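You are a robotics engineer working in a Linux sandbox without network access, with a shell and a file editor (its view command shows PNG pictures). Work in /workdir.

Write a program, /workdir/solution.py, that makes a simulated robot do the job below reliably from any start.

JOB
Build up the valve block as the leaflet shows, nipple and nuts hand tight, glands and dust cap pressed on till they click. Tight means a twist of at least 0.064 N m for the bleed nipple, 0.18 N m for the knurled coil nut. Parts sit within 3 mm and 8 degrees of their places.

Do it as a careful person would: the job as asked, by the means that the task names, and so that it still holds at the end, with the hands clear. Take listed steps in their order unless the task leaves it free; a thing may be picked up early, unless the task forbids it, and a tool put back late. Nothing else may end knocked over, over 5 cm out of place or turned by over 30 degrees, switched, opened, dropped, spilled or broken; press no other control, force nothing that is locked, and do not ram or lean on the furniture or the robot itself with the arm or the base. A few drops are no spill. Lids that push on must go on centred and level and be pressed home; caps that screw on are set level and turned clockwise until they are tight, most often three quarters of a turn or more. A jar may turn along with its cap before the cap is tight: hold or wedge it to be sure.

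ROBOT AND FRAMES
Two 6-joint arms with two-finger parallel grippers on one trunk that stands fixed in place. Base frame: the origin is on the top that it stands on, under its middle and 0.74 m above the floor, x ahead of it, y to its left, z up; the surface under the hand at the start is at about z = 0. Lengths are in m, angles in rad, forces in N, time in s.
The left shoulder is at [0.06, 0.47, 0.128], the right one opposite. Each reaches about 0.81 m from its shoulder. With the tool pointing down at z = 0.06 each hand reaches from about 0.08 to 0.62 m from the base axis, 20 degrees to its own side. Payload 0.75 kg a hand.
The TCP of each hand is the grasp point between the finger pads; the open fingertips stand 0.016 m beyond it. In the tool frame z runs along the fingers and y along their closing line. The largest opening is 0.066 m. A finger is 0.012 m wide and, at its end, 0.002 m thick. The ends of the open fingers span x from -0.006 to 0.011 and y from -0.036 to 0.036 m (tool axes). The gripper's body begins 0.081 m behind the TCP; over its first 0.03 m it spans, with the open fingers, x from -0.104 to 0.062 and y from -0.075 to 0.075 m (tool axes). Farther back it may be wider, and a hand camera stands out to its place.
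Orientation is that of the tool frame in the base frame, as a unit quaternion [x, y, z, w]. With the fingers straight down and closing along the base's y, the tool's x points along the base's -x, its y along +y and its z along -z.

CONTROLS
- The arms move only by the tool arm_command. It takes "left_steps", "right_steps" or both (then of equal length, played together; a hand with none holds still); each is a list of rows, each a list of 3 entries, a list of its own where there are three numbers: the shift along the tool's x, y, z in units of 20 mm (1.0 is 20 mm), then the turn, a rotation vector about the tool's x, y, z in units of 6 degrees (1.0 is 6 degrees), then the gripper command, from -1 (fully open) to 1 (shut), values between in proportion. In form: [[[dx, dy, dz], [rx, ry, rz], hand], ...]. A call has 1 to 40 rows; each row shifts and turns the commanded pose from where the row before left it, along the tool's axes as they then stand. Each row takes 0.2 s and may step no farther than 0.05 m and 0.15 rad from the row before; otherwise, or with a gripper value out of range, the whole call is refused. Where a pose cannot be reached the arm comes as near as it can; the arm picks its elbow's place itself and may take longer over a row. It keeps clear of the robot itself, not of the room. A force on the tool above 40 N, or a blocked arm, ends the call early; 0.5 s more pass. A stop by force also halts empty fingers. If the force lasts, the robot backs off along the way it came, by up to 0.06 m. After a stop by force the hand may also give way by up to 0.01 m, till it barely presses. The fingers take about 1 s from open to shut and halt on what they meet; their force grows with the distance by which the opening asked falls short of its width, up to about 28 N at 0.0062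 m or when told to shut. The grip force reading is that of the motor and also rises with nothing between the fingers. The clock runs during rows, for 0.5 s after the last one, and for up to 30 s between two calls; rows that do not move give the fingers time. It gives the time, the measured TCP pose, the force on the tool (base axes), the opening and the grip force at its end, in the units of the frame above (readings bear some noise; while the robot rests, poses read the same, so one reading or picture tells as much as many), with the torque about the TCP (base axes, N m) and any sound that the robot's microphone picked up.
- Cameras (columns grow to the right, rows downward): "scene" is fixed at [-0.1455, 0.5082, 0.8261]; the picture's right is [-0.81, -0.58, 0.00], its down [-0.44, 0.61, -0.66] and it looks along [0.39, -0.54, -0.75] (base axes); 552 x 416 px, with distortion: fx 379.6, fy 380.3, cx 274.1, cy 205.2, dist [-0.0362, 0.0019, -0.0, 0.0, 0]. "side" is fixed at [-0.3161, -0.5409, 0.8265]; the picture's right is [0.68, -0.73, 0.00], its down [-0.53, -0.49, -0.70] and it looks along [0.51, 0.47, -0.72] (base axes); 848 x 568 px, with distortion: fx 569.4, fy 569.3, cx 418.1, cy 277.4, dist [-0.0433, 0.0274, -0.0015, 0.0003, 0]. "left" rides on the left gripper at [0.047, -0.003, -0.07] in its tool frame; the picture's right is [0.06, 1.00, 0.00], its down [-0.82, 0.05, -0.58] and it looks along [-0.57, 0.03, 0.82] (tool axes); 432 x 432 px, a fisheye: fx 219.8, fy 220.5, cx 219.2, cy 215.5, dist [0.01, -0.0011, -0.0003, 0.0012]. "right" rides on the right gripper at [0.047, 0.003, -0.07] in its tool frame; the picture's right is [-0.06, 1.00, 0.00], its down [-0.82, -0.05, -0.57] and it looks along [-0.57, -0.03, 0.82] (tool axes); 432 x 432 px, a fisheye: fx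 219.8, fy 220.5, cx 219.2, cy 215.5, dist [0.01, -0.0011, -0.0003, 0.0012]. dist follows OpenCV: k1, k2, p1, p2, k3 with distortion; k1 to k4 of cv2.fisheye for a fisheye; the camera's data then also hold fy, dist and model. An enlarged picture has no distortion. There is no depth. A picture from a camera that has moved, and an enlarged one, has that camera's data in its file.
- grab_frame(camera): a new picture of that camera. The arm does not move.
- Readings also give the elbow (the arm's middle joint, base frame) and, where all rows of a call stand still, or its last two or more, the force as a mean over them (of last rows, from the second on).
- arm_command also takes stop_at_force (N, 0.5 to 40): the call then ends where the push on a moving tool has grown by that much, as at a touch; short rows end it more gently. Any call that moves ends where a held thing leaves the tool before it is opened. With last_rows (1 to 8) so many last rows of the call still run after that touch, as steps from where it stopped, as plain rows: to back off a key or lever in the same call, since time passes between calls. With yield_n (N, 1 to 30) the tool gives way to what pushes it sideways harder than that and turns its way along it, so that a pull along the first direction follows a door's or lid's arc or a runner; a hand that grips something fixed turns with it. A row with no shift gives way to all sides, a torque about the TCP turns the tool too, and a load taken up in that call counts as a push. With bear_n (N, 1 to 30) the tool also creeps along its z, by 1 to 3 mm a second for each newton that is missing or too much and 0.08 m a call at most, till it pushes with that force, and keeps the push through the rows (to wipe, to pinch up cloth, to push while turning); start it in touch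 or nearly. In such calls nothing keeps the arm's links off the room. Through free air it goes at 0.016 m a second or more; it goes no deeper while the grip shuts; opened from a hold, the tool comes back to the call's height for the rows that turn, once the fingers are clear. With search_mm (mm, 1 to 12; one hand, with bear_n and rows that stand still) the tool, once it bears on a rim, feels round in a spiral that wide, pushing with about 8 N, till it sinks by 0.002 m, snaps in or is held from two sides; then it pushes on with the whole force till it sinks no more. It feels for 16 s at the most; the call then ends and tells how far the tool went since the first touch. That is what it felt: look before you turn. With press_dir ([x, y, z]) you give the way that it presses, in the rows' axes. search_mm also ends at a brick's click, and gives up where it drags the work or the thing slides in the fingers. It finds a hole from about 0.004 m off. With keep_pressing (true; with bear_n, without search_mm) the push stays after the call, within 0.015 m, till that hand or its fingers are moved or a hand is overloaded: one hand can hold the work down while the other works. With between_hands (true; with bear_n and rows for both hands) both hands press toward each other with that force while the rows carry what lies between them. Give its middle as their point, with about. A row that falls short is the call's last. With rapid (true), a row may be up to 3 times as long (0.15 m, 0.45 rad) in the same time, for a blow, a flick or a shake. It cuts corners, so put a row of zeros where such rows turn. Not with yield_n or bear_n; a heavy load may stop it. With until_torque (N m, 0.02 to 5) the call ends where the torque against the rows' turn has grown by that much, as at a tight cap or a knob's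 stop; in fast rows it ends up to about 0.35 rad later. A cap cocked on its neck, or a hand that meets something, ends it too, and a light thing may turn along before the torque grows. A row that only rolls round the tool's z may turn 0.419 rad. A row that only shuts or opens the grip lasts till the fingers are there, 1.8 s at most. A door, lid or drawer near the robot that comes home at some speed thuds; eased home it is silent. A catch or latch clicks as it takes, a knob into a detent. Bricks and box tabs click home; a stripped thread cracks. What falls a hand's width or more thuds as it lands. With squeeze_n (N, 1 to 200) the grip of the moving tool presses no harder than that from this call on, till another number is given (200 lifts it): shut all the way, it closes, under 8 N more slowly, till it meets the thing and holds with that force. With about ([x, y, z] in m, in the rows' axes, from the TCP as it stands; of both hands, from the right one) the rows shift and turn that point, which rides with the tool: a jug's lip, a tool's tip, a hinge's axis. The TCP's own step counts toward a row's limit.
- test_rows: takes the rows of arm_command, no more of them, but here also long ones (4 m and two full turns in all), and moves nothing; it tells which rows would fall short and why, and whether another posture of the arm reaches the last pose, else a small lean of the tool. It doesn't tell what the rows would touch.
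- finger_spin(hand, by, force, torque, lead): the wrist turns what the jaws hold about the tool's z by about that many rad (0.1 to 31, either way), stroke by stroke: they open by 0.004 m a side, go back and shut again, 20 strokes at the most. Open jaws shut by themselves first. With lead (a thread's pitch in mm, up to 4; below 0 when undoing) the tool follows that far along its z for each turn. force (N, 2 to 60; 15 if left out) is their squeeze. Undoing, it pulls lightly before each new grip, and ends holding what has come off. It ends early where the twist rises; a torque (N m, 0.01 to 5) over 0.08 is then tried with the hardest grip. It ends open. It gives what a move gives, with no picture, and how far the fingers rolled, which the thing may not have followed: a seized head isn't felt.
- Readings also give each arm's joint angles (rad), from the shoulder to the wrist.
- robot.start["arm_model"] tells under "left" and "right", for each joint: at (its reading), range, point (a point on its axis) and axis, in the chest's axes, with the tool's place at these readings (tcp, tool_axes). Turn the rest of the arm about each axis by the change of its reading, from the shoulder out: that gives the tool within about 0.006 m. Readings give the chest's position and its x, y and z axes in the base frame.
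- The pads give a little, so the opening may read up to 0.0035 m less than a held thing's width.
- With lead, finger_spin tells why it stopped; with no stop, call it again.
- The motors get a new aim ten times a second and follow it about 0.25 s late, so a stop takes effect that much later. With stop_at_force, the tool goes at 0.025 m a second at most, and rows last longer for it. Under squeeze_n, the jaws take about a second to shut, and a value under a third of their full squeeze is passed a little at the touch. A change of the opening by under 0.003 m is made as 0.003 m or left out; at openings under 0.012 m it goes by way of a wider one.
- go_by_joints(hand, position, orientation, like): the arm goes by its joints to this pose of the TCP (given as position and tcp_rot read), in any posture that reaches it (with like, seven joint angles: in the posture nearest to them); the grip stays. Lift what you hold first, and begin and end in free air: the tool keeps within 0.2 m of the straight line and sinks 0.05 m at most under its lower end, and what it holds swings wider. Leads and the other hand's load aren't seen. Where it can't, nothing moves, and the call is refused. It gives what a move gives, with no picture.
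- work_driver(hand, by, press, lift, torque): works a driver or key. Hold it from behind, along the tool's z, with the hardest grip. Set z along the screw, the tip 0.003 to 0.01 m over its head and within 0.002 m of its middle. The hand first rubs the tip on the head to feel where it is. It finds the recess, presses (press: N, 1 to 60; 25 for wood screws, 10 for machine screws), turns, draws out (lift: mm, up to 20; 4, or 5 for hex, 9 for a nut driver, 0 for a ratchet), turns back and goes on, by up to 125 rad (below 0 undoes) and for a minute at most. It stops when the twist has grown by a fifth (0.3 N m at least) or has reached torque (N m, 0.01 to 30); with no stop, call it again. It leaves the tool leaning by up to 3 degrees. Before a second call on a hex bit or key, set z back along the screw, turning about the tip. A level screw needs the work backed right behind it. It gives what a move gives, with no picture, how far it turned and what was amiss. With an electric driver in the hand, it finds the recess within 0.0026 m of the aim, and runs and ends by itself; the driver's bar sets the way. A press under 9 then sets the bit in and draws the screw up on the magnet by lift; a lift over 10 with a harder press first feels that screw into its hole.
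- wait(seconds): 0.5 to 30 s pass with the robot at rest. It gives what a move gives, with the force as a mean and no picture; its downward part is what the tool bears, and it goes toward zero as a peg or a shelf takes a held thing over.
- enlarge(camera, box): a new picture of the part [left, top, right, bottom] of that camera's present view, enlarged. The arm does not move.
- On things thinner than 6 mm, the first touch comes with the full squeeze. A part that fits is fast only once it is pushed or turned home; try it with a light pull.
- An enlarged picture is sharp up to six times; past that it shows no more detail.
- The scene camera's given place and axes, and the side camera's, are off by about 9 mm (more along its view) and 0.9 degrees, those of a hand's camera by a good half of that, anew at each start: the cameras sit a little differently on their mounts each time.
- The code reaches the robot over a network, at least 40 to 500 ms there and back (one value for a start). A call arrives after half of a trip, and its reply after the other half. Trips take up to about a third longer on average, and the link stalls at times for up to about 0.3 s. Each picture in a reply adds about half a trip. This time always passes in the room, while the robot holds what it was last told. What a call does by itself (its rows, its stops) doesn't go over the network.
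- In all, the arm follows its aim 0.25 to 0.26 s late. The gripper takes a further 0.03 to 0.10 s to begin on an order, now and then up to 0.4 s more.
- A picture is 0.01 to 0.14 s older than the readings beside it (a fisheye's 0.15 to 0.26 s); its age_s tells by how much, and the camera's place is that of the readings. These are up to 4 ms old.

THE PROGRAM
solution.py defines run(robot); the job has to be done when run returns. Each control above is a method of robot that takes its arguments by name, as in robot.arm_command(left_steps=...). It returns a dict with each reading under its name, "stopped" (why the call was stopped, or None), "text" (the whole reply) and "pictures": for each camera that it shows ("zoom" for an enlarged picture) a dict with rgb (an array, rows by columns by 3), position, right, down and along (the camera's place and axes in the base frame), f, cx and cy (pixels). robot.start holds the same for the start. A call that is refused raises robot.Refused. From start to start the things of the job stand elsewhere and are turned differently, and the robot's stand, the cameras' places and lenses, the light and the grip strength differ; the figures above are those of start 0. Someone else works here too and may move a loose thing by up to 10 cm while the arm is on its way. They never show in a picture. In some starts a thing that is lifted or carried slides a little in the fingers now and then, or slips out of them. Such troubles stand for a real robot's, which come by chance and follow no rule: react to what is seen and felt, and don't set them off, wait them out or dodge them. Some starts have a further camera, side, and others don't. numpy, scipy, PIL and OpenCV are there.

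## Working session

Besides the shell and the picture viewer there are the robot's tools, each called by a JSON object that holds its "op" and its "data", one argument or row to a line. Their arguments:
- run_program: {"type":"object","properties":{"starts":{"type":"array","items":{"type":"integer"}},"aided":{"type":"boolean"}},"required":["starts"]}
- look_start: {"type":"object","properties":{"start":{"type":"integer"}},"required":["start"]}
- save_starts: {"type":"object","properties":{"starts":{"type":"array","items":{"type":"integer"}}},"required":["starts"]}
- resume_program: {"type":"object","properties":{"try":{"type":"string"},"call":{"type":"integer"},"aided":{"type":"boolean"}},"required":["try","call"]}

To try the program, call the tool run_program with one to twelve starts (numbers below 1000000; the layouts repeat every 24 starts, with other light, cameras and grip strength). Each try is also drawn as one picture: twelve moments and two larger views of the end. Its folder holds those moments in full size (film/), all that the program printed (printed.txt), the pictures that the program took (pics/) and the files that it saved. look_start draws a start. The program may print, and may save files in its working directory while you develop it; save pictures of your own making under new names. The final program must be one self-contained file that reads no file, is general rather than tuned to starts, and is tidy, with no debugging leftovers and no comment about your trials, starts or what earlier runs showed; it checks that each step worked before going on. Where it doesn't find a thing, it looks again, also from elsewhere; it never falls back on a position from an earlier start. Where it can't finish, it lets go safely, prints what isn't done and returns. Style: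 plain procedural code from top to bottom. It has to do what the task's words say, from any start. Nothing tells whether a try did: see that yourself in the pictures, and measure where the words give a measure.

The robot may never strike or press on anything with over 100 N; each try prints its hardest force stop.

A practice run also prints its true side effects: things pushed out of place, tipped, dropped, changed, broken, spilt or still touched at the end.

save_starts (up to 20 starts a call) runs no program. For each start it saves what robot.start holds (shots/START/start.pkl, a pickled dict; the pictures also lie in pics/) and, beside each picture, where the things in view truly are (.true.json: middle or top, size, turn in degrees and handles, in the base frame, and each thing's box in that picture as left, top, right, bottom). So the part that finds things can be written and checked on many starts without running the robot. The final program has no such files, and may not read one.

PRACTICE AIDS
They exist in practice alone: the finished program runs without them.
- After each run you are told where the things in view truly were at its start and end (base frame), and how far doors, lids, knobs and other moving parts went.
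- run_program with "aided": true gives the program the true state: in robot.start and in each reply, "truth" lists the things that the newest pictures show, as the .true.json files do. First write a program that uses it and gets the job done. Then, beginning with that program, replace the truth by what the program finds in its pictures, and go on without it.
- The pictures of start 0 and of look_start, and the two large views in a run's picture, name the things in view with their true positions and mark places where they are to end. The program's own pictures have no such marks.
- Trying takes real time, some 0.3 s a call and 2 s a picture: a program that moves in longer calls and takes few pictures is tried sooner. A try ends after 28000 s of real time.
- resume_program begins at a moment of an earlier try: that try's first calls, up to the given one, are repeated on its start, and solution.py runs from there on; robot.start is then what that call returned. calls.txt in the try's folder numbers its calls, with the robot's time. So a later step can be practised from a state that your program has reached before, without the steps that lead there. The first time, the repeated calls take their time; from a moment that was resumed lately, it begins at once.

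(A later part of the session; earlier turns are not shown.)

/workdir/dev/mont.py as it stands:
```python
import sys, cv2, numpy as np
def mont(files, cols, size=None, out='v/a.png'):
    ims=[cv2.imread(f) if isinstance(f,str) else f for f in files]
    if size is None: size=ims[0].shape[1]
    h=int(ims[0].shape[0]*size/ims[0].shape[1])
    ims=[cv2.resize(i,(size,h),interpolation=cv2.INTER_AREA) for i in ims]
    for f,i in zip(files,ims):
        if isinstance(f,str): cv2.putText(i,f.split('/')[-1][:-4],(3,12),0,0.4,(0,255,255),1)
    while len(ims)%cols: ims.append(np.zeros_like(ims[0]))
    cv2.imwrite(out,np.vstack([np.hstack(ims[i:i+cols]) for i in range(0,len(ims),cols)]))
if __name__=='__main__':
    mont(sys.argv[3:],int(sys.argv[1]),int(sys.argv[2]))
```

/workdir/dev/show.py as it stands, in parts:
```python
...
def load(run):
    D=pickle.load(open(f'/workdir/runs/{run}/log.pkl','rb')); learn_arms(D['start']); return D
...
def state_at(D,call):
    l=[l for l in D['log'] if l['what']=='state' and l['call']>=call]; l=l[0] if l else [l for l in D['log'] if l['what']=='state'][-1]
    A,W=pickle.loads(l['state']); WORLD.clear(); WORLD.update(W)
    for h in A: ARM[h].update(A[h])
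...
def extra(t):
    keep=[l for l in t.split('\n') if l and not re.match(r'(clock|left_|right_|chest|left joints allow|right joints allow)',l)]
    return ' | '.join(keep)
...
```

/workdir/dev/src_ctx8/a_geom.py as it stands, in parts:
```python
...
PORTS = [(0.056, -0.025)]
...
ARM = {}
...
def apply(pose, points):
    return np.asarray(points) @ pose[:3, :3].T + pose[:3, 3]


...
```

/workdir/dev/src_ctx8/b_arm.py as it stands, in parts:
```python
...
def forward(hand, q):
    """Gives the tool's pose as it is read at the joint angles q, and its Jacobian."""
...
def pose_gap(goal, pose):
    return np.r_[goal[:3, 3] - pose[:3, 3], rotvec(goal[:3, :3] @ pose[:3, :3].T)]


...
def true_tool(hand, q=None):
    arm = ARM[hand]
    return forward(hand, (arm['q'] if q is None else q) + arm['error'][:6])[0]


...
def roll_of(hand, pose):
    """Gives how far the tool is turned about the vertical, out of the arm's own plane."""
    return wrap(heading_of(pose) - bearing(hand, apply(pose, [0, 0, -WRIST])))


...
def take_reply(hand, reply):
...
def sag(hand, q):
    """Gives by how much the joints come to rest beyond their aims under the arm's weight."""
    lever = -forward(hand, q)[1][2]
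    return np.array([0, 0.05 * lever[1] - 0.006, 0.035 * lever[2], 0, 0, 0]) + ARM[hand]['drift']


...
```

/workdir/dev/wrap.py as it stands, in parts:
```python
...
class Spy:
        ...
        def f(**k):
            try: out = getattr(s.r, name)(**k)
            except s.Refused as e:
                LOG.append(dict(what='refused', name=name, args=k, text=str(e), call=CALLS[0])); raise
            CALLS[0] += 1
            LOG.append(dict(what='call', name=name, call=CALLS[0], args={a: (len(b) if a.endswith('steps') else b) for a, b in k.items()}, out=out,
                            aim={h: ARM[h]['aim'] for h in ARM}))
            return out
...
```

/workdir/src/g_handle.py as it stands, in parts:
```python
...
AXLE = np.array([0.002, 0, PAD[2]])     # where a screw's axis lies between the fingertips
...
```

```bash
cd /workdir/dev && python3 show.py 018_start31 v 560 576 | cut -c1-200; python3 - <<'E'
from show import *
import collections
M=collections.defaultdict(list); TH=[]
for r in sorted(glob.glob('/workdir/runs/018_*/log.pkl')):
    D=pickle.load(open(r,'rb'))
    for l in D['log']:
        if l['what']=='seen': M[l['kind']+('K' if ('nut',l['place']) in l['fitted'] else '')].append((round(float(l['match']),2),round(float(l['colour']),1)))
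        if l['what']=='there': TH.append((round(float(np.linalg.norm(l['shift'])*1000),1),round(float(l['bare']),2),l['kind'],r[-10:-8],l['call']))
    if '31' in r:
        for l in D['log']:
            if l['what']=='call' and 560<=l['call']<=590 and l['out'].get('truth'): print(l['call'],l['out'].get('clock'),[t['centre'] for t in l['out']['truth'] if t['name']=='solenoid coil'])
for k,v in M.items(): print(k,len(v),sorted(v)[:8])
print(sorted(TH)[-6:]); print(sorted(TH,key=lambda t:t[1])[-6:])
E
```

```text
560 920 arm [9] [313.9  64.  145.5] [-3.7  5.3 -1.6] -0.02 49.9 0 
561 920 go_  [313.8  63.9 145.5] [-1.8  2.6 -2.1] 0.01 49.9 0 
562 look kind=coil pose=[300.9  67.1  -1.    0.    0.  112. ] share=0.82
564 plan kind=coil take=[303.7  66.1  38.   28.2 177.8   0. ] held=[ 3.  0. 38.] cost=0.49 put=[158.6 -44.2  93.   58.6 170.2   0. ]
565 923 arm [7] [296.4  66.7  68.7] [ 1.5 -1.2  2.7] -0.01 49.9 0 
566 926 arm [13] [296.9  69.2  65.2] [ 0.8 -1.2 -0.4] -0.01 49.9 0 
567 930 arm [13] [297.1  66.2  69.4] [-0.6  0.1 -0.4] 0.01 49.9 0 
568 there kind=coil shift=[-0.6  0. ] bare=0.05
569 932 arm [7] [298.   67.4  43. ] [ 0.8 -1.2  3.6] 0.00 49.9 0 
570 933 arm [2] [298.2  68.   40.9] [-3.4  5.8  0.7] 0.02 49.9 0 
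570 down miss=[0.6 0.2 0.2]
571 934 arm [1, 200] [297.9  68.7  39.7] [-3.7  5.4  0.7] -0.04 0.0 19 
572 936 arm [1] [297.5  69.1  39.8] [ 1.2 -1.7  0.8] 0.00 50.3 0 
572 trouble kind=coil why=the fingers missed it
572 --- trouble
573 937 arm [2] [297.5  69.2  39.7] [ 3.  -5.1  0.4] -0.03 50.3 0 
574 939 arm [1] [297.   69.9  40. ] [-2.7  4.9 -1.2] -0.04 62.3 0 
575 941 arm [6] [296.7  70.8  68.4] [ 0.7 -0.4 -4.4] 0.01 62.3 0 
576 945 arm [20] [146.9 -15.3 146.2] [-1.6  3.7  1.2] 0.00 66.0 0 
560 919.7 [[0.29, 0.063, 0.02], [0.214, 0.16, 0.02], [0.168, 0.361, 0.02]]
561 920.5 [[0.29, 0.063, 0.02], [0.214, 0.16, 0.02], [0.168, 0.361, 0.02]]
562 None [[0.29, 0.063, 0.02], [0.214, 0.16, 0.02], [0.168, 0.361, 0.02]]
563 None [[0.29, 0.063, 0.02], [0.214, 0.16, 0.02], [0.168, 0.361, 0.02]]
564 None [[0.29, 0.063, 0.02], [0.214, 0.16, 0.02], [0.168, 0.361, 0.02]]
565 923.1 [[0.29, 0.063, 0.02], [0.214, 0.16, 0.02], [0.168, 0.361, 0.02]]
566 926.3 [[0.29, 0.063, 0.02], [0.214, 0.16, 0.02], [0.168, 0.361, 0.02]]
567 929.5 [[0.29, 0.063, 0.02], [0.214, 0.16, 0.02], [0.168, 0.361, 0.02]]
568 None [[0.29, 0.063, 0.02], [0.214, 0.16, 0.02], [0.168, 0.361, 0.02]]
569 931.6 [[0.372, 0.038, 0.02], [0.214, 0.16, 0.02], [0.168, 0.361, 0.02]]
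570 932.6 [[0.372, 0.038, 0.02], [0.214, 0.16, 0.02], [0.168, 0.361, 0.02]]
571 934.0 [[0.372, 0.038, 0.02], [0.214, 0.16, 0.02], [0.168, 0.361, 0.02]]
572 936.2 [[0.372, 0.038, 0.02], [0.214, 0.16, 0.02], [0.168, 0.361, 0.02]]
573 937.1 [[0.372, 0.038, 0.02], [0.214, 0.16, 0.02], [0.168, 0.361, 0.02]]
574 939.0 [[0.372, 0.038, 0.02], [0.214, 0.16, 0.02], [0.168, 0.361, 0.02]]
575 940.7 [[0.372, 0.038, 0.02], [0.214, 0.16, 0.02], [0.168, 0.361, 0.02]]
576 945.4 [[0.372, 0.038, 0.02], [0.214, 0.16, 0.02], [0.168, 0.361, 0.02]]
577 946.1 [[0.372, 0.038, 0.02], [0.214, 0.16, 0.02], [0.168, 0.361, 0.02]]
578 None [[0.372, 0.038, 0.02], [0.214, 0.16, 0.02], [0.168, 0.361, 0.02]]
579 950.8 [[0.372, 0.038, 0.02], [0.214, 0.16, 0.02], [0.168, 0.361, 0.02]]
580 951.6 [[0.372, 0.038, 0.02], [0.214, 0.16, 0.02], [0.168, 0.361, 0.02]]
581 None [[0.372, 0.038, 0.02], [0.214, 0.16, 0.02], [0.168, 0.361, 0.02]]
582 954.9 [[0.372, 0.038, 0.02], [0.214, 0.16, 0.02], [0.168, 0.361, 0.02]]
583 None [[0.372, 0.038, 0.02], [0.214, 0.16, 0.02], [0.168, 0.361, 0.02]]
584 956.8 [[0.372, 0.038, 0.02], [0.214, 0.16, 0.02], [0.168, 0.361, 0.02]]
585 None [[0.372, 0.038, 0.02], [0.214, 0.16, 0.02], [0.168, 0.361, 0.02]]
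586 958.7 [[0.372, 0.038, 0.02], [0.214, 0.16, 0.02], [0.168, 0.361, 0.02]]
587 None [[0.372, 0.038, 0.02], [0.214, 0.16, 0.02], [0.168, 0.361, 0.02]]
588 960.6 [[0.372, 0.038, 0.02], [0.214, 0.16, 0.02], [0.168, 0.361, 0.02]]
589 None [[0.372, 0.038, 0.02], [0.214, 0.16, 0.02], [0.168, 0.361, 0.02]]
590 962.5 [[0.372, 0.038, 0.02], [0.214, 0.16, 0.02], [0.168, 0.361, 0.02]]
piston 18 [(0.99, 0.7), (1.05, 0.7), (1.06, 0.8), (1.07, 0.7), (1.1, 0.7), (1.13, 0.8), (1.13, 0.8), (1.21, 0.8)]
gland 22 [(0.28, 0.0), (0.29, 0.0), (0.34, 0.0), (0.34, 0.0), (1.43, 1.0), (1.44, 1.0), (1.47, 1.0), (1.47, 1.0)]
nipple 18 [(0.67, 1.0), (0.88, 1.0), (1.0, 1.0), (1.01, 1.0), (1.02, 1.0), (1.02, 1.0), (1.05, 1.0), (1.06, 1.0)]
cap 9 [(1.29, 1.0), (1.31, 1.0), (1.31, 1.0), (1.32, 1.0), (1.33, 1.0), (1.4, 1.0), (1.41, 1.0), (1.42, 1.0)]
plunger 27 [(0.4, 0.0), (0.85, 1.0), (0.94, 1.0), (0.98, 1.0), (0.99, 1.0), (1.05, 1.0), (1.09, 0.9), (1.1, 1.0)]
seal 27 [(0.88, 0.7), (0.88, 0.7), (0.88, 0.7), (0.89, 0.7), (0.89, 0.7), (0.9, 0.7), (0.92, 0.7), (0.92, 0.7)]
coil 48 [(0.24, 0.1), (0.24, 0.1), (0.25, 0.1), (0.25, 0.1), (0.25, 0.1), (0.25, 0.1), (0.25, 0.1), (0.25, 0.1)]
nut 48 [(1.2, 1.0), (1.2, 1.0), (1.21, 1.0), (1.21, 1.0), (1.21, 1.0), (1.22, 1.0), (1.22, 1.0), (1.22, 1.0)]
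coilK 24 [(0.46, 0.5), (0.55, 0.4), (0.57, 0.4), (0.57, 0.4), (0.57, 0.4), (0.57, 0.5), (0.57, 0.5), (0.58, 0.4)]
[(1.7, 0.03, 'gland', '29', 138), (1.7, 0.04, 'nut', '30', 698), (1.8, 0.06, 'coil', '31', 625), (1.9, 0.08, 'piston', '29', 108), (2.6, 0.09, 'nut', '25', 943), (20.0, 1.0, 'coil', '32', 604)]
[(0.8, 0.06, 'piston', '29', 79), (1.8, 0.06, 'coil', '31', 625), (0.0, 0.06, 'coil', '31', 690), (1.9, 0.08, 'piston', '29', 108), (2.6, 0.09, 'nut', '25', 943), (20.0, 1.0, 'coil', '32', 604)]
```

```bash
cd /workdir && ls runs/018_start28/pics/*zoom.png | sed 's/.*\///; s/_.*//' | sort -n | tr '\n' ' ' | cut -c1-700; python3 - <<'E'
import sys,glob; sys.path.insert(0,'dev')
from mont import mont
F=sorted(glob.glob('runs/018_start28/pics/*zoom.png'),key=lambda f:int(f.split('/')[-1].split('_')[0]))
n=lambda f:int(f.split('/')[-1].split('_')[0])
mont([f for f in F if 70<n(f)<480][:96],12,160)
E
```

```text
006 008 011 013 016 018 021 023 026 029 033 035 038 040 043 045 048 050 053 056 058 061 063 065 068 070 074 076 078 081 083 085 091 096 110 113 116 118 120 122 124 127 130 132 135 137 139 141 145 147 150 158 162 179 181 183 190 196 202 203 224 230 236 241 242 265 271 275 280 281 303 308 314 321 322 343 348 352 359 360 376 486 503 518 523 530 537 538 560 565 571 576 577 594 599 603 608 609 632 637 643 648 649 674 680 684 691 692 717 722 728 733 734 754 759 763 768 769 787 792 799 804 805 823 828 832 837 838 859 864 868 873 874 892 897 903 908 909 933 1016 1019 1024 1028 1035 1036 1056 
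```

View /workdir/v/a.png

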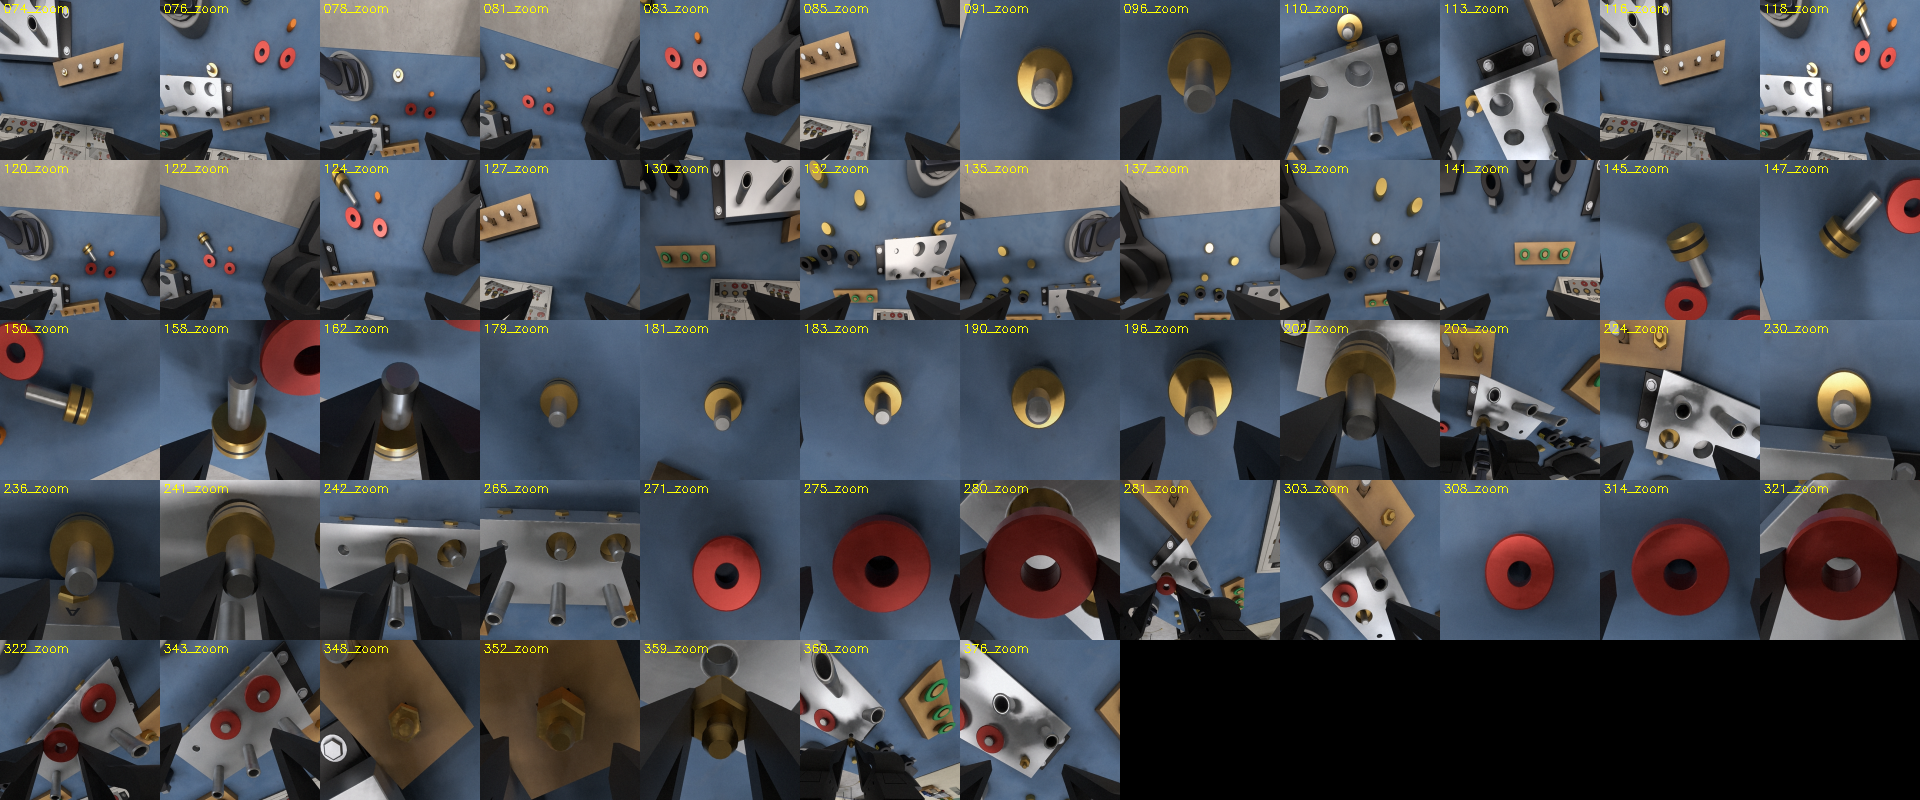

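```bash
cd /workdir && python3 dev/mont.py 4 400 runs/018_start28/pics/{376,486,503,518}_zoom.png; cd dev; python3 - <<'E'
from show import *
for r in sorted(glob.glob('/workdir/runs/018_*/log.pkl')):
    D=pickle.load(open(r,'rb')); W=[];T=[];kind=None;last=None
    for l in D['log']:
        if l['what']=='call' and 'left_opening' in l['out']:
            h=[k[:-6] for k in l['args'] if k.endswith('steps')]; last=l['out'][h[0]+'_opening'] if h else last
        if l['what']=='twist' and ('cap',PORTS[0]) not in l['fitted']: T.append('%.1f:%.2f/%.1f'%(l['turned'],l['twist'],last*1000)); W.append(last*1000)
    print(r[-10:-8],'w %.1f-%.1f'%(min(W),max(W)),len(T),*T[-8:])
E
```

```text
24 w 13.1-14.2 44 37.4:0.09/13.1 37.5:0.10/13.1 37.6:0.16/13.1 37.7:0.15/13.1 37.7:0.12/13.1 37.9:0.22/13.8 37.9:0.25/14.1 38.0:0.21/14.2
25 w 13.0-13.2 40 37.0:0.02/13.0 37.1:0.06/13.0 37.2:0.06/13.0 37.4:0.11/13.0 37.5:0.09/13.0 37.6:0.16/13.0 37.7:0.16/13.0 37.7:0.20/13.2
27 w 12.9-13.3 41 37.1:0.02/13.0 37.2:0.03/13.0 37.4:0.01/13.0 37.5:0.09/13.0 37.6:0.13/13.0 37.8:0.18/13.0 37.8:0.29/13.2 37.8:0.25/13.3
29 w 13.0-13.8 42 37.2:0.03/13.1 37.4:0.05/13.1 37.5:0.09/13.1 37.6:0.19/13.1 37.7:0.14/13.1 37.8:0.25/13.3 37.8:0.19/13.5 37.9:0.22/13.8
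30 w 12.9-13.6 42 37.1:0.05/12.9 37.2:0.07/12.9 37.4:0.11/12.9 37.5:0.10/12.9 37.6:0.11/12.9 37.8:0.29/13.3 37.8:0.24/13.3 37.8:0.24/13.6
31 w 13.0-13.9 42 37.2:0.07/13.0 37.3:0.08/13.0 37.5:0.10/13.0 37.6:0.11/13.0 37.7:0.11/13.1 37.8:0.24/13.3 37.9:0.22/13.5 37.9:0.19/13.9
32 w 12.9-13.7 42 37.1:0.03/13.2 37.3:0.00/13.2 37.4:0.05/13.2 37.5:0.13/13.2 37.6:0.15/13.2 37.8:0.20/13.2 37.8:0.24/13.4 37.9:0.16/13.7
33 w 7.0-14.3 60 39.3:0.00/13.6 39.4:0.06/13.0 39.6:0.11/13.0 39.7:0.10/13.0 39.8:0.15/13.0 39.9:0.25/13.5 40.0:0.22/13.8 40.0:0.20/14.0
34 w 12.9-13.8 42 37.2:-0.03/12.9 37.3:0.00/12.9 37.4:0.05/12.9 37.5:0.12/12.9 37.7:0.13/12.9 37.8:0.24/13.2 37.8:0.20/13.5 37.9:0.20/13.8
```

View /workdir/v/a.png

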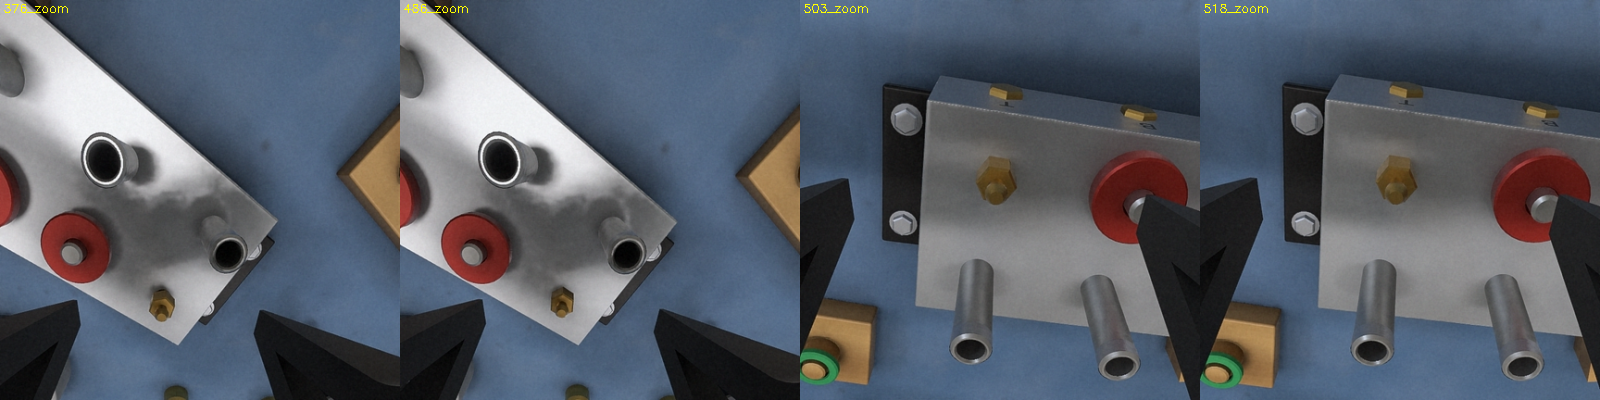

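```bash
cd /workdir/dev; python3 - <<'E'
from show import *
for r in sorted(glob.glob('/workdir/runs/018_*/log.pkl')):
    D=pickle.load(open(r,'rb')); T={0:[],1:[]};last=None
    for l in D['log']:
        if l['what']=='call' and 'left_opening' in l['out']:
            h=[k[:-6] for k in l['args'] if k.endswith('steps')]; last=l['out'][h[0]+'_opening'] if h else last
        if l['what']=='twist': T[int(('cap',PORTS[0]) in l['fitted'])].append((l['call'],l['turned'],l['z']*1000,last*1000))
    print(r[-10:-8],'nipple z',' '.join('%.0f%s'%(t[2],'!' if t[3]<12 else '') for t in T[0][:30]),'..%.0f'%T[0][-1][2], [t[0] for t in T[0] if t[3]<12][:3])
    if T[1]: z=np.array([t[2] for t in T[1]]); print('      nut z',np.percentile(z,[0,5,50,95,100]))
E
```

```text
24 nipple z 54 54 54 55 54 55 54 55 55 56 56 53 53 54 54 55 54 56 56 56 56 56 56 56 56 56 56 56 56 56 ..56 []
25 nipple z 55 54 54 54 54 55 54 55 54 55 55 55 55 56 56 55 55 55 56 56 56 56 56 56 56 56 56 56 56 56 ..56 []
      nut z [ 99.3 100.1 101.3 102.7 103.5]
27 nipple z 53 53 53 56 56 55 55 54 54 56 56 56 56 56 56 56 56 56 56 55 55 55 55 55 55 55 55 55 55 55 ..56 []
      nut z [ 98.7 100.4 101.5 102.9 103. ]
29 nipple z 54 54 54 56 56 56 56 55 54 54 54 55 55 56 56 55 55 55 55 57 57 56 56 56 56 57 57 57 57 56 ..57 []
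      nut z [ 98.3  98.5 101.1 102.5 103.3]
30 nipple z 53 53 53 56 55 55 54 54 54 56 55 55 54 55 55 54 54 56 56 56 56 56 56 56 56 56 56 56 56 56 ..56 []
      nut z [ 99.5 100.1 101.4 104.2 107.2]
31 nipple z 54 53 53 53 53 53 52 54 54 54 53 54 54 55 54 55 55 55 55 55 56 56 56 56 57 57 57 57 57 57 ..58 []
      nut z [ 98.8 100.3 101.7 103.2 103.5]
32 nipple z 53 53 53 54 54 55 55 55 55 56 55 54 54 54 54 55 55 56 56 56 56 56 56 56 57 56 56 56 56 56 ..57 []
      nut z [ 98.9  99.1 101.8 103.4 103.5]
33 nipple z 55 54 54 54 54 53 52 52 52 56 55 55 55 54 54 55 55 56 56 56 56 57 58 58 58 60 60 63! 63! 63! ..59 [327, 328, 329]
      nut z [ 98.9  99.1 100.6 102.2 102.6]
34 nipple z 53 52 52 53 52 54 54 55 55 54 54 54 54 52 52 56 55 53 54 53 53 53 53 53 53 53 53 53 53 53 ..53 []
      nut z [ 98.8  99.7 101.3 102.9 103.3]
```

```bash
cd /workdir/dev; python3 - <<'E'
from show import *
D=load('018_start33'); state_at(D,330); print(ARM['left']['drift']*1000,ARM['right']['drift']*1000)
for l in D['log']:
    if l['what']=='call' and 305<=l['call']<=352 and l['name']=='arm_command':
        h=[k[:-6] for k in l['args'] if k.endswith('steps')][0]; o=l['out']; take_reply(h,o); q=ARM[h]['q']
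        nxt=[m for m in D['log'] if m['what']=='call' and m['call']==l['call']+1][0]; aim=nxt['aim'][h]
        print(l['call'],h[0],list(l['args'].values()),'z %.1f'%(apply(true_tool(h),AXLE)[2]*1000),'aimz %.1f'%(apply(true_tool(h,aim+sag(h,aim)),AXLE)[2]*1000),'roll %.2f'%roll_of(h,true_tool(h)),'lag',(q-aim-sag(h,aim))*1000,'F',np.array(o[h+'_force']),'w %.1f'%(o[h+'_opening']*1000))
E
```

```text
[ 0.4  6.3  2.1  0.4 -5.  -0. ] [0. 0. 0. 0. 0. 0.]
305 l [2] z 55.3 aimz 54.4 roll 1.59 lag [ -7.7  18.2 -36.3  -1.8  25.   -4.4] F [  3.1 -15.5  -0.1] w 22.0
306 l [2] z 54.9 aimz 53.6 roll 1.59 lag [ -8.   16.8 -34.9  -2.   24.2  -1.4] F [  3.3 -15.    1.1] w 22.0
307 l [1, 24] z 55.0 aimz 53.6 roll 1.59 lag [ -8.1  16.2 -34.2  -1.5  25.1  -1. ] F [ 0.7 -1.2 -1.9] w 13.0
308 l [17] z 54.9 aimz 51.4 roll -0.50 lag [ -0.3  11.8 -33.5   0.4  30.9   4.9] F [ 0.  -0.1  0.1] w 13.0
309 l [17] z 54.7 aimz 58.1 roll -2.59 lag [  0.8  26.9 -38.1  -0.9  37.6   2.1] F [  2.3 -13.8   0.7] w 13.0
310 l [2] z 56.6 aimz 54.6 roll -2.59 lag [  0.6   1.8 -10.3   0.2  11.8  -1.5] F [-3.6 11.8 -7.5] w 13.0
311 l [1] z 64.3 aimz 54.6 roll -2.59 lag [ -1.    2.5 -37.4  -3.3  28.4   2.1] F [ 1.2 -7.5  1.5] w 22.0
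312 l [2] z 56.9 aimz 56.3 roll -2.60 lag [ -1.   25.  -47.8  -5.2  37.3   1.1] F [  2.1 -15.4   1.1] w 22.0
313 l [33] z 62.3 aimz 60.3 roll 1.58 lag [ -4.2  18.  -39.7  -1.4  30.3  -8.7] F [  0.9 -10.6  -0.7] w 22.0
314 l [2] z 56.3 aimz 54.9 roll 1.58 lag [ -9.3  18.4 -38.8  -1.6  30.8  -8.5] F [  2.9 -16.1  -0.8] w 22.0
315 l [2] z 56.1 aimz 53.6 roll 1.59 lag [ -8.6  19.2 -43.7  -1.4  36.5  -3.4] F [  2.4 -12.5  -0.7] w 22.0
316 l [1, 24] z 55.7 aimz 53.6 roll 1.59 lag [ -8.5  15.8 -36.2  -1.4  30.7  -3.5] F [  2.7 -14.4   0.5] w 13.0
317 l [1] z 56.1 aimz 54.1 roll 1.47 lag [  0.1   6.5 -18.3  -0.1  23.3   9.2] F [-4.3 13.3 -8.2] w 13.0
318 l [1] z 56.3 aimz 59.5 roll 1.34 lag [  0.1  22.3 -30.3  -0.1  25.4   7. ] F [-0.8  2.8 -7. ] w 13.0
319 l [1] z 56.3 aimz 59.4 roll 1.22 lag [ -0.1  21.4 -28.8  -0.2  23.9  11. ] F [-1.5  3.9 -8.6] w 13.0
320 l [1] z 56.4 aimz 59.4 roll 1.09 lag [  0.1  20.  -26.6  -0.5  21.9   4.8] F [-0.9 -1.7 -6.4] w 13.0
321 l [1] z 57.0 aimz 59.4 roll 0.97 lag [  0.2  18.2 -25.4  -0.4  20.8   7.6] F [-2.2  6.1 -8.5] w 13.1
322 l [1] z 57.7 aimz 59.4 roll 0.84 lag [  0.1  17.4 -26.4   0.5  21.7   5.7] F [-2.2  5.1 -8.1] w 13.0
323 l [1] z 57.8 aimz 59.4 roll 0.72 lag [ -0.4  16.1 -24.5   2.   20.    5.5] F [  0.1  -0.1 -11.1] w 13.0
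324 l [1] z 57.9 aimz 59.3 roll 0.59 lag [  0.5  15.  -22.7  -0.1  19.    8.2] F [ -2.    6.7 -14.2] w 13.0
325 l [1] z 59.6 aimz 59.3 roll 0.46 lag [  1.2  14.4 -27.1   0.6  25.7   1.8] F [ -3.7  10.3 -14.5] w 13.0
326 l [1] z 59.6 aimz 58.6 roll 0.34 lag [  0.6  12.4 -25.9   3.2  24.8   5.1] F [-0.6 -6.5 -7.6] w 13.0
327 l [1] z 62.6 aimz 57.6 roll 0.22 lag [  1.7   8.8 -32.9  -1.1  29.8  10.2] F [ 0.7 -8.7 -0.1] w 7.2
328 l [1] z 62.7 aimz 54.3 roll 0.09 lag [  1.5   1.7 -31.   -0.2  28.8   5.9] F [-2.1  2.5 -4. ] w 7.2
329 l [1] z 62.6 aimz 52.6 roll -0.03 lag [  0.5  -1.2 -31.3   2.7  29.1   6.2] F [-1.   2.6 -2.1] w 7.2
330 l [1] z 62.6 aimz 53.5 roll -0.16 lag [  0.8   0.5 -31.3   2.7  29.3   3.7] F [-0.5 -2.9 -0.1] w 7.2
331 l [1] z 62.6 aimz 53.8 roll -0.28 lag [  0.7   1.2 -31.5   3.1  29.9   2.1] F [-1.6 -0.5 -1.5] w 7.2
332 l [1] z 62.6 aimz 54.4 roll -0.40 lag [  0.6   4.4 -35.3   3.3  34.    4.3] F [-3.7 14.1 -8. ] w 7.2
333 l [1] z 62.5 aimz 58.9 roll -0.53 lag [  2.4  13.6 -37.1  -0.   36.    4.8] F [-0.9  2.  -3. ] w 7.2
334 l [1] z 62.5 aimz 59.2 roll -0.65 lag [  3.3  14.8 -38.4  -0.7  37.2   7. ] F [-0.9 -2.2 -4.3] w 7.2
335 l [1] z 62.7 aimz 59.1 roll -0.77 lag [  2.4  11.6 -33.2   0.6  33.    7.7] F [  1.1 -12.9   1.4] w 7.2
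336 l [1] z 62.7 aimz 56.8 roll -0.90 lag [  1.6   8.3 -35.    2.5  34.8   7. ] F [-3.  10.6 -6.8] w 7.2
337 l [1] z 62.6 aimz 59.1 roll -1.02 lag [  3.1  14.1 -37.5  -0.2  37.   10.8] F [-0.1 -3.1 -3.7] w 7.2
338 l [1] z 62.5 aimz 59.1 roll -1.14 lag [  4.4  15.5 -40.   -0.4  38.9  13.4] F [-0.1 -6.2 -0.8] w 7.2
339 l [1] z 62.8 aimz 59.0 roll -1.27 lag [  4.1  14.4 -39.    2.9  38.5   8.8] F [  0.1 -12.9   2.2] w 7.2
340 l [1] z 62.6 aimz 59.0 roll -1.39 lag [  5.5  15.3 -39.9   2.4  39.6  18.8] F [ 0.  -2.  -2.7] w 7.2
341 l [1] z 62.6 aimz 59.0 roll -1.52 lag [  6.1  12.3 -34.4   2.8  35.7  13. ] F [  0.2 -10.6   3.1] w 7.2
342 l [1] z 62.7 aimz 59.0 roll -1.64 lag [  7.   11.8 -34.    1.8  36.   16.9] F [-0.7 -3.5 -1.4] w 7.0
343 l [1] z 62.4 aimz 58.2 roll -1.77 lag [  6.2   8.4 -29.7   0.2  34.4  14.5] F [  0.6 -10.9   2.4] w 7.2
344 l [1] z 62.4 aimz 54.2 roll -1.90 lag [  4.2   2.7 -32.3   2.1  36.6   5.1] F [-0.6 -6.8  3.6] w 7.2
345 l [1] z 62.4 aimz 57.0 roll -2.02 lag [  3.1   8.5 -33.8   1.3  38.1   7.3] F [ 0.3 -8.9  1.6] w 7.0
346 l [1] z 62.5 aimz 58.3 roll -2.15 lag [  2.9   7.  -26.7  -1.7  30.6   9.7] F [  0.3 -11.9   1.9] w 7.2
347 l [1] z 62.5 aimz 50.0 roll -2.27 lag [  1.9  -6.8 -29.2  -1.5  31.9  10.7] F [-1.8  5.9 -2.3] w 7.0
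348 l [1] z 62.5 aimz 52.5 roll -2.40 lag [  1.   -0.4 -33.   -1.   34.4  10.8] F [-0.7  1.1 -1.6] w 7.2
349 l [1] z 62.5 aimz 56.0 roll -2.52 lag [ -0.    4.5 -30.2  -1.2  28.4  10.7] F [ 1.  -9.3  1.1] w 7.2
350 l [1] z 62.5 aimz 51.5 roll -2.59 lag [ -0.8  -3.9 -29.7  -1.6  27.1   8.9] F [-0.6  0.7  0.1] w 7.2
351 l [2] z 64.2 aimz 62.3 roll -2.59 lag [ 0.6  0.1 -6.3  0.  10.8 -2. ] F [ -3.2   9.5 -13.6] w 7.2
352 l [1] z 66.2 aimz 62.3 roll -2.59 lag [ -4.6  -0.1 -13.    0.2  16.4  -2. ] F [-0.3  3.4 -4.1] w 22.2
```

```bash
cd /workdir/dev; cat > ../t69.py <<'E'
import sys; sys.path.insert(0,'/workdir/dev')
from show import *
run,a,b=sys.argv[1],int(sys.argv[2]),int(sys.argv[3])
D=load(run); state_at(D,a); C=[l for l in D['log'] if l['what']=='call']
for l,nxt in zip(C,C[1:]):
    if a<=l['call']<=b and l['name'] in('arm_command','go_by_joints'):
        h=l['args'].get('hand') or [k[:-6] for k in l['args'] if k.endswith('steps')][0]; o=l['out']; take_reply(h,o); q=ARM[h]['q']; aim=nxt['aim'][h]
        g=pose_gap(forward(h,q)[0],forward(h,aim+sag(h,aim))[0])
        print(l['call'],h[0],l['name'][:2],list(l['args'].values()) if l['name'][0]=='a' else '','z %.1f'%(apply(true_tool(h),AXLE)[2]*1000),'roll %.2f'%roll_of(h,true_tool(h)),'lag',(q-aim-sag(h,aim))*1000,'cart',g*1000,'F',np.array(o[h+'_force']),'w %.1f'%(o[h+'_opening']*1000),extra(o['text'])[:60])
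E
python3 ../t69.py 018_start33 238 304
```

```text
238 l ar [13] z 80.4 roll 1.65 lag [ 1.8  1.6  2.7  0.6 -1.9  1.8] cart [-1.1  0.1 -1.7  2.4  1.   0.1] F [  2.4 -15.    0.7] w 26.0 
239 l ar [7] z 59.6 roll 1.65 lag [  3.2 -15.6 -16.2  -0.6  13.6   2.6] cart [ -1.3  -2.2  13.3 -17.6  -3.9  -1.3] F [ 0.8 -2.4  1.9] w 26.0 
240 l ar [2] z 55.6 roll 1.65 lag [  3.1 -19.   -8.6  -0.6   8.9   0.9] cart [ -1.3  -1.7  12.9 -18.2  -3.9  -2.7] F [ 0.  -2.4  2.7] w 26.0 
241 l ar [1, 24] z 54.9 roll 1.64 lag [  2.6 -18.5  -6.7  -1.1   5.4  -1.3] cart [ -0.9  -1.8  12.1 -19.4  -4.7  -4.2] F [-0.1 -3.7  6.2] w 13.0 
242 l ar [17] z 54.5 roll -0.44 lag [-0.9 -8.1  1.1 -3.   3.1 14. ] cart [ 1.   0.6  4.1 -2.7 -3.5 14.4] F [-1.3  7.8 -6.9] w 13.0 
243 l ar [17] z 54.5 roll -2.55 lag [ 0.   7.7 -2.4 -1.1  1.9  6.2] cart [ 0.2  0.3 -3.5  7.5  0.3  6. ] F [ -1.2   4.9 -12.9] w 13.0 
244 l ar [1] z 54.3 roll -2.60 lag [  1.7 -12.1  10.1  -2.9  -0.1   3.4] cart [-0.7  1.6  3.6 -1.4 -3.2  1.3] F [-1.1  3.1 -3.7] w 13.0 
245 l ar [2] z 54.4 roll -2.60 lag [-0.  -0.3 -0.3  0.   0.1  0. ] cart [ 0.  -0.1  0.3 -0.6 -0.1 -0. ] F [ 1.8 -9.1 -5.3] w 13.0 
246 l ar [1] z 54.8 roll -2.60 lag [-0.1 -0.8 -0.8 -3.   1.8  0.1] cart [ 0.6  0.2  0.6  0.7 -2.8 -0.3] F [ 1.2 -3.1 -2.6] w 22.0 
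247 l ar [33] z 59.1 roll 1.59 lag [  1.5  10.1 -14.8  -1.7  11.6  -0.2] cart [-0.3 -0.7 -1.1  7.  -0.4 -2.3] F [  2.8 -12.4   0.3] w 22.0 
248 l ar [2] z 59.0 roll 1.59 lag [  0.3   9.3 -21.4  -2.   17.6   7.8] cart [ 0.4 -0.9  1.3  6.  -0.8  6.5] F [  2.7 -13.6   0.4] w 22.0 
249 l ar [2] z 54.7 roll 1.58 lag [ -3.6 -14.1 -13.4  -1.7  13.1   1.6] cart [  2.5  -1.   11.7 -13.8  -4.2   4.4] F [ 1.  -0.7  1.4] w 22.0 
250 l ar [1, 24] z 54.7 roll 1.58 lag [ -3.7 -13.9 -13.5  -1.7  11.4   1.6] cart [  2.6  -1.4  11.6 -15.4  -4.5   4.5] F [0.1 2.5 0.6] w 13.0 
251 l ar [17] z 54.3 roll -0.51 lag [ -1.   -0.8 -10.9  -1.   13.    3. ] cart [ 0.7  0.2  3.7  1.6 -0.7  3.3] F [-0.4  6.2 -5.3] w 13.0 
252 l ar [17] z 54.3 roll -2.60 lag [  0.9  16.9 -19.1  -2.3  18.3   7.8] cart [-0.   0.1 -3.5 16.4  0.7  6. ] F [  2.1 -16.2  -1.1] w 13.0 
253 l ar [2] z 54.2 roll -2.60 lag [  0.1   6.5 -12.3  -0.1  12.2  -0.3] cart [ 0.  -0.1  0.1  6.3  1.  -0.8] F [ -1.7  13.3 -12.7] w 13.0 
254 l ar [1] z 55.8 roll -2.60 lag [ -0.5   7.4 -19.2  -0.5  15.7  -0.4] cart [ 0.5 -0.9  1.7  3.8  0.3 -0.5] F [-1.   3.  -3.3] w 22.0 
255 l ar [33] z 58.3 roll 1.59 lag [ -0.9  12.  -15.6  -1.5  10.8  -2.2] cart [ 0.9 -0.7 -1.9  7.2 -0.1 -2. ] F [  2.2 -16.1   0.3] w 22.0 
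256 l ar [2] z 57.6 roll 1.59 lag [ -5.8  10.4 -19.3  -0.6  16.6  -2.3] cart [ 3.4 -0.1  0.1  7.5  0.8  2.7] F [  2.9 -12.   -0.7] w 22.0 
257 l ar [2] z 57.6 roll 1.59 lag [ -6.   10.7 -24.9  -0.6  21.9  -0.3] cart [ 3.5 -0.3  1.6  7.7  1.   4.7] F [  2.3 -11.7   1.6] w 22.0 
258 l ar [2] z 52.6 roll 1.58 lag [-5.3  7.  -6.9 -0.9  5.9  0.7] cart [ 3.   0.4 -1.7  6.   0.2  5.6] F [  3.2 -15.6   0.2] w 22.0 
259 l ar [1, 24] z 52.8 roll 1.58 lag [-5.2  6.9 -7.5 -0.9  5.3  0.7] cart [ 3.   0.2 -1.5  4.7  0.   5.6] F [ 1.3 -5.4 -2.8] w 13.0 
260 l ar [17] z 52.5 roll -0.51 lag [ -0.8  -2.  -10.2  -1.6  15.    4.3] cart [ 0.6  0.6  4.1  3.2 -1.   4.3] F [-2.9 13.8 -2.9] w 13.0 
261 l ar [17] z 52.3 roll -2.59 lag [ -0.8  16.2 -17.7  -1.3  16.2   7.1] cart [ 0.7  0.1 -3.6 15.   1.4  7.1] F [  2.  -14.2  -0.2] w 13.0 
262 l ar [2] z 52.3 roll -2.59 lag [-0.2 -0.2 -0.3  0.1 -0.2 -1.2] cart [ 0.1 -0.1  0.2 -0.7 -0.  -1. ] F [ 0.   1.8 -3.9] w 13.0 
263 l ar [1] z 55.2 roll -2.59 lag [ 0.1 -0.6 -9.3 -2.2 10.2 -1. ] cart [ 0.4 -0.1  3.1  0.7 -2.  -1.7] F [-1.   2.6 -3.4] w 22.0 
264 l ar [33] z 58.4 roll 1.59 lag [  0.5  12.6 -17.1  -2.   11.3  -1.9] cart [ 0.3 -1.  -1.8  7.  -0.6 -3.1] F [  2.5 -11.4  -1.3] w 22.0 
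265 l ar [2] z 58.1 roll 1.59 lag [ -4.4  12.  -25.   -2.   19.5   2.9] cart [ 3.  -0.8  0.9  6.9 -0.6  6.2] F [  2.5 -14.   -0.1] w 22.0 
266 l ar [2] z 58.3 roll 1.59 lag [ -4.3  11.2 -32.5  -1.5  27.9   3.1] cart [ 2.8 -1.   3.6  6.8 -0.1  5.9] F [ 0.9 -6.  -0.1] w 22.0 
267 l ar [2] z 58.1 roll 1.59 lag [ -4.2  11.  -39.2  -1.4  31.5   3.1] cart [ 2.9 -1.8  5.7  3.6 -0.6  5.7] F [  2.7 -11.4   0.1] w 22.0 
268 l ar [2] z 52.9 roll 1.59 lag [ -4.1  10.5 -27.7  -1.5  24.3   3. ] cart [ 2.7 -0.7  2.5  7.2  0.   5.8] F [  2.4 -12.5   1. ] w 22.0 
269 l ar [1, 24] z 52.2 roll 1.59 lag [ -4.4   9.8 -24.3  -0.7  18.8   2.8] cart [ 2.8 -1.   1.9  4.4  0.2  6.3] F [  2.9 -14.5   0.4] w 13.0 
270 l ar [17] z 52.0 roll -0.51 lag [ -0.6  -0.1 -13.1   0.5  15.5   4.1] cart [0.2 0.1 3.9 2.4 0.9 4.1] F [-0.2  1.1  0.3] w 13.0 
271 l ar [17] z 52.0 roll -2.59 lag [  0.4  20.1 -25.7  -2.7  24.3   6.2] cart [ 0.3 -0.1 -3.3 19.1  0.8  4.6] F [ 0.7 -4.4 -4.5] w 13.0 
272 l ar [2] z 52.0 roll -2.59 lag [-0.2  0.6 -1.8  0.4  1.9 -2.2] cart [ 0.  -0.   0.2  0.5  0.6 -2. ] F [-1.9 11.3 -9.8] w 13.0 
273 l ar [1] z 55.3 roll -2.59 lag [ -0.8  -0.2 -11.4  -1.5  14.8  -2. ] cart [ 0.7  0.4  3.5  3.4 -0.9 -1.9] F [ 0.2  2.3 -2.6] w 22.0 
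274 l ar [33] z 60.6 roll 1.58 lag [ -2.1  17.3 -33.1  -0.4  23.2  -4. ] cart [ 1.6 -1.8  0.4  7.2  1.1 -3. ] F [  2.7 -14.6  -0.9] w 22.0 
275 l ar [2] z 55.6 roll 1.59 lag [ -5.8  17.2 -30.2  -0.6  22.2   0.9] cart [ 3.5 -1.1 -0.4  9.1  1.2  5.6] F [  3.7 -15.   -0.1] w 22.0 
276 l ar [1, 24] z 55.7 roll 1.59 lag [ -5.7  15.5 -27.5  -0.6  20.7  -2.3] cart [ 3.4 -0.9 -0.3  8.6  1.   2.4] F [  2.5 -12.1   0.3] w 13.0 
277 l ar [17] z 55.7 roll -0.50 lag [ -0.7   8.3 -24.2  -0.5  20.5   5.7] cart [ 0.6 -0.9  2.6  4.8  0.4  5.5] F [ 0.1 -3.7  0. ] w 13.0 
278 l ar [17] z 55.4 roll -2.59 lag [  1.5  18.8 -23.1  -1.5  20.6   4. ] cart [-0.5 -0.4 -3.3 16.4  1.5  1.4] F [  1.4 -15.5   0.1] w 13.0 
279 l ar [2] z 55.8 roll -2.59 lag [ 0.1 -0.6 -0.7 -0.1  1.7 -3.3] cart [-0.1  0.1  0.6  0.3  0.  -3.5] F [-3.1 11.1 -8.6] w 13.0 
280 l ar [1] z 61.6 roll -2.59 lag [ -2.4  -0.9 -19.6   0.2  15.8   0. ] cart [ 1.5 -1.2  6.4 -4.7 -0.5  1.8] F [-1.7  5.9 -2.8] w 22.0 
281 l ar [2] z 61.2 roll -2.60 lag [ -1.8  -0.4 -32.3  -1.6  27.8   1.9] cart [ 1.6 -1.8  9.8 -4.5 -2.2  2.4] F [ 1.3 -7.   0.7] w 22.0 
282 l ar [2] z 59.3 roll -2.60 lag [ -2.   -0.8 -37.8  -1.5  30.    1.8] cart [ 1.9 -2.7 11.7 -8.2 -2.8  2.4] F [ 1.3 -6.1  1.4] w 22.0 
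283 l ar [33] z 60.4 roll 1.58 lag [ -0.5  12.2 -22.7  -2.6  17.7  -3.7] cart [ 1.  -0.9  0.1  7.3 -1.2 -4.1] F [  2.6 -11.8  -1.2] w 22.0 
284 l ar [2] z 57.8 roll 1.59 lag [ -4.1  11.4 -26.7  -2.9  21.8   1. ] cart [ 3.  -0.8  1.7  6.9 -1.6  3.8] F [  3.2 -15.3   1. ] w 22.0 
285 l ar [2] z 57.9 roll 1.58 lag [ -4.5  11.  -33.1  -1.   27.6  -1. ] cart [ 2.9 -1.2  3.8  5.5  0.1  2.2] F [ 1.6 -6.9 -0.7] w 22.0 
286 l ar [2] z 56.8 roll 1.58 lag [ -6.   10.8 -35.6  -1.   30.   -6. ] cart [ 3.7 -1.2  4.7  5.   0.  -1.5] F [  2.5 -12.5   0.8] w 22.0 
287 l ar [2] z 54.8 roll 1.59 lag [ -7.6  10.6 -32.5  -1.2  26.6   0.2] cart [ 4.6 -1.   3.9  4.8 -0.2  6.5] F [  3.  -12.8   0.3] w 22.0 
288 l ar [1, 24] z 55.0 roll 1.59 lag [ -7.5  10.5 -32.6  -1.2  28.3   0.3] cart [ 4.5 -0.7  4.   6.2  0.1  6.4] F [ 1. -5.  1.] w 13.0 
289 l ar [17] z 54.9 roll -0.50 lag [ -1.9   6.4 -23.3   1.1  21.9   8. ] cart [ 0.9 -0.5  3.5  5.   2.   9.1] F [-1.5 -0.7  0. ] w 13.0 
290 l ar [17] z 54.6 roll -2.59 lag [  0.9  20.5 -26.   -1.2  23.8   4.1] cart [-0.2 -0.3 -3.4 18.4  2.1  2.2] F [ 0.1 -5.9 -1.5] w 13.0 
291 l ar [2] z 55.4 roll -2.59 lag [-0.2  1.2 -5.6  0.3  7.6 -0.2] cart [-0.   0.3  1.   3.1  0.9 -0.2] F [-1.5 10.6 -9.8] w 13.0 
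292 l ar [1] z 59.7 roll -2.59 lag [ -0.8   1.7 -21.   -2.2  21.9  -0.5] cart [ 0.9 -0.3  5.3  2.9 -1.6 -0.8] F [-1.   4.4 -3. ] w 22.0 
293 l ar [2] z 58.9 roll -2.60 lag [ -1.1  15.3 -29.2  -5.   24.3   1.8] cart [ 1.7 -0.9  0.3 11.2 -2.9  1.3] F [  3.4 -11.5  -1. ] w 22.0 
294 l ar [33] z 61.6 roll 1.58 lag [ -2.1  13.6 -29.5  -2.1  23.4  -5.9] cart [ 1.8 -1.1  1.3  7.5 -0.7 -5.1] F [  2.8 -14.2  -0.4] w 22.0 
295 l ar [2] z 57.3 roll 1.59 lag [ -5.7  13.3 -33.2  -1.9  26.7  -1.8] cart [ 3.7 -1.1  2.6  6.8 -0.5  2.5] F [  3.6 -15.1   0.4] w 22.0 
296 l ar [2] z 56.6 roll 1.59 lag [ -6.3  12.3 -37.4  -1.8  32.2   3.1] cart [ 4.  -1.   4.4  7.3 -0.3  7.7] F [  2.4 -11.3   0.9] w 22.0 
297 l ar [2] z 56.6 roll 1.58 lag [ -6.2  12.  -42.1  -1.7  33.1   1.1] cart [ 4.1 -2.   6.   3.1 -0.9  5.6] F [  1.6 -10.3   1.2] w 22.0 
298 l ar [2] z 54.8 roll 1.58 lag [ -6.3  11.8 -40.6  -1.8  30.3   1. ] cart [ 4.2 -2.2  5.6  1.8 -1.3  5.8] F [  2.1 -11.4   1.2] w 22.0 
299 l ar [1, 24] z 54.1 roll 1.58 lag [ -6.2  10.2 -35.4  -1.8  28.3  -1. ] cart [ 4.  -1.5  4.9  3.3 -1.   3.7] F [  2.5 -10.2   3.6] w 13.0 
300 l ar [17] z 53.9 roll -0.51 lag [ -1.4   8.  -27.    1.2  27.4   1.2] cart [ 0.5 -0.2  3.7  8.   2.7  1.5] F [-1.5  5.8 -5.1] w 13.0 
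301 l ar [17] z 53.9 roll -2.59 lag [  1.2  19.1 -23.9  -2.   22.8   8.2] cart [-0.3 -0.1 -3.3 18.4  1.4  5.8] F [ -0.9   0.4 -12.8] w 13.0 
302 l ar [2] z 54.1 roll -2.60 lag [-0.5  0.5 -2.2  1.8  2.7 -2.1] cart [-0.1  0.   0.4  0.6  1.9 -1.5] F [ -3.2  10.  -15.4] w 13.0 
303 l ar [1] z 58.0 roll -2.59 lag [ -2.5   2.1 -18.3  -1.6  18.    1.4] cart [ 1.7 -0.2  4.3  2.2 -1.2  3. ] F [-0.1  2.7 -2.2] w 22.0 
304 l ar [33] z 63.0 roll 1.58 lag [ -2.5  19.9 -45.5  -1.5  31.6  -5.6] cart [ 2.2 -2.7  2.7  5.9 -0.3 -4.6] F [  3.3 -14.1  -0.4] w 22.0 
```

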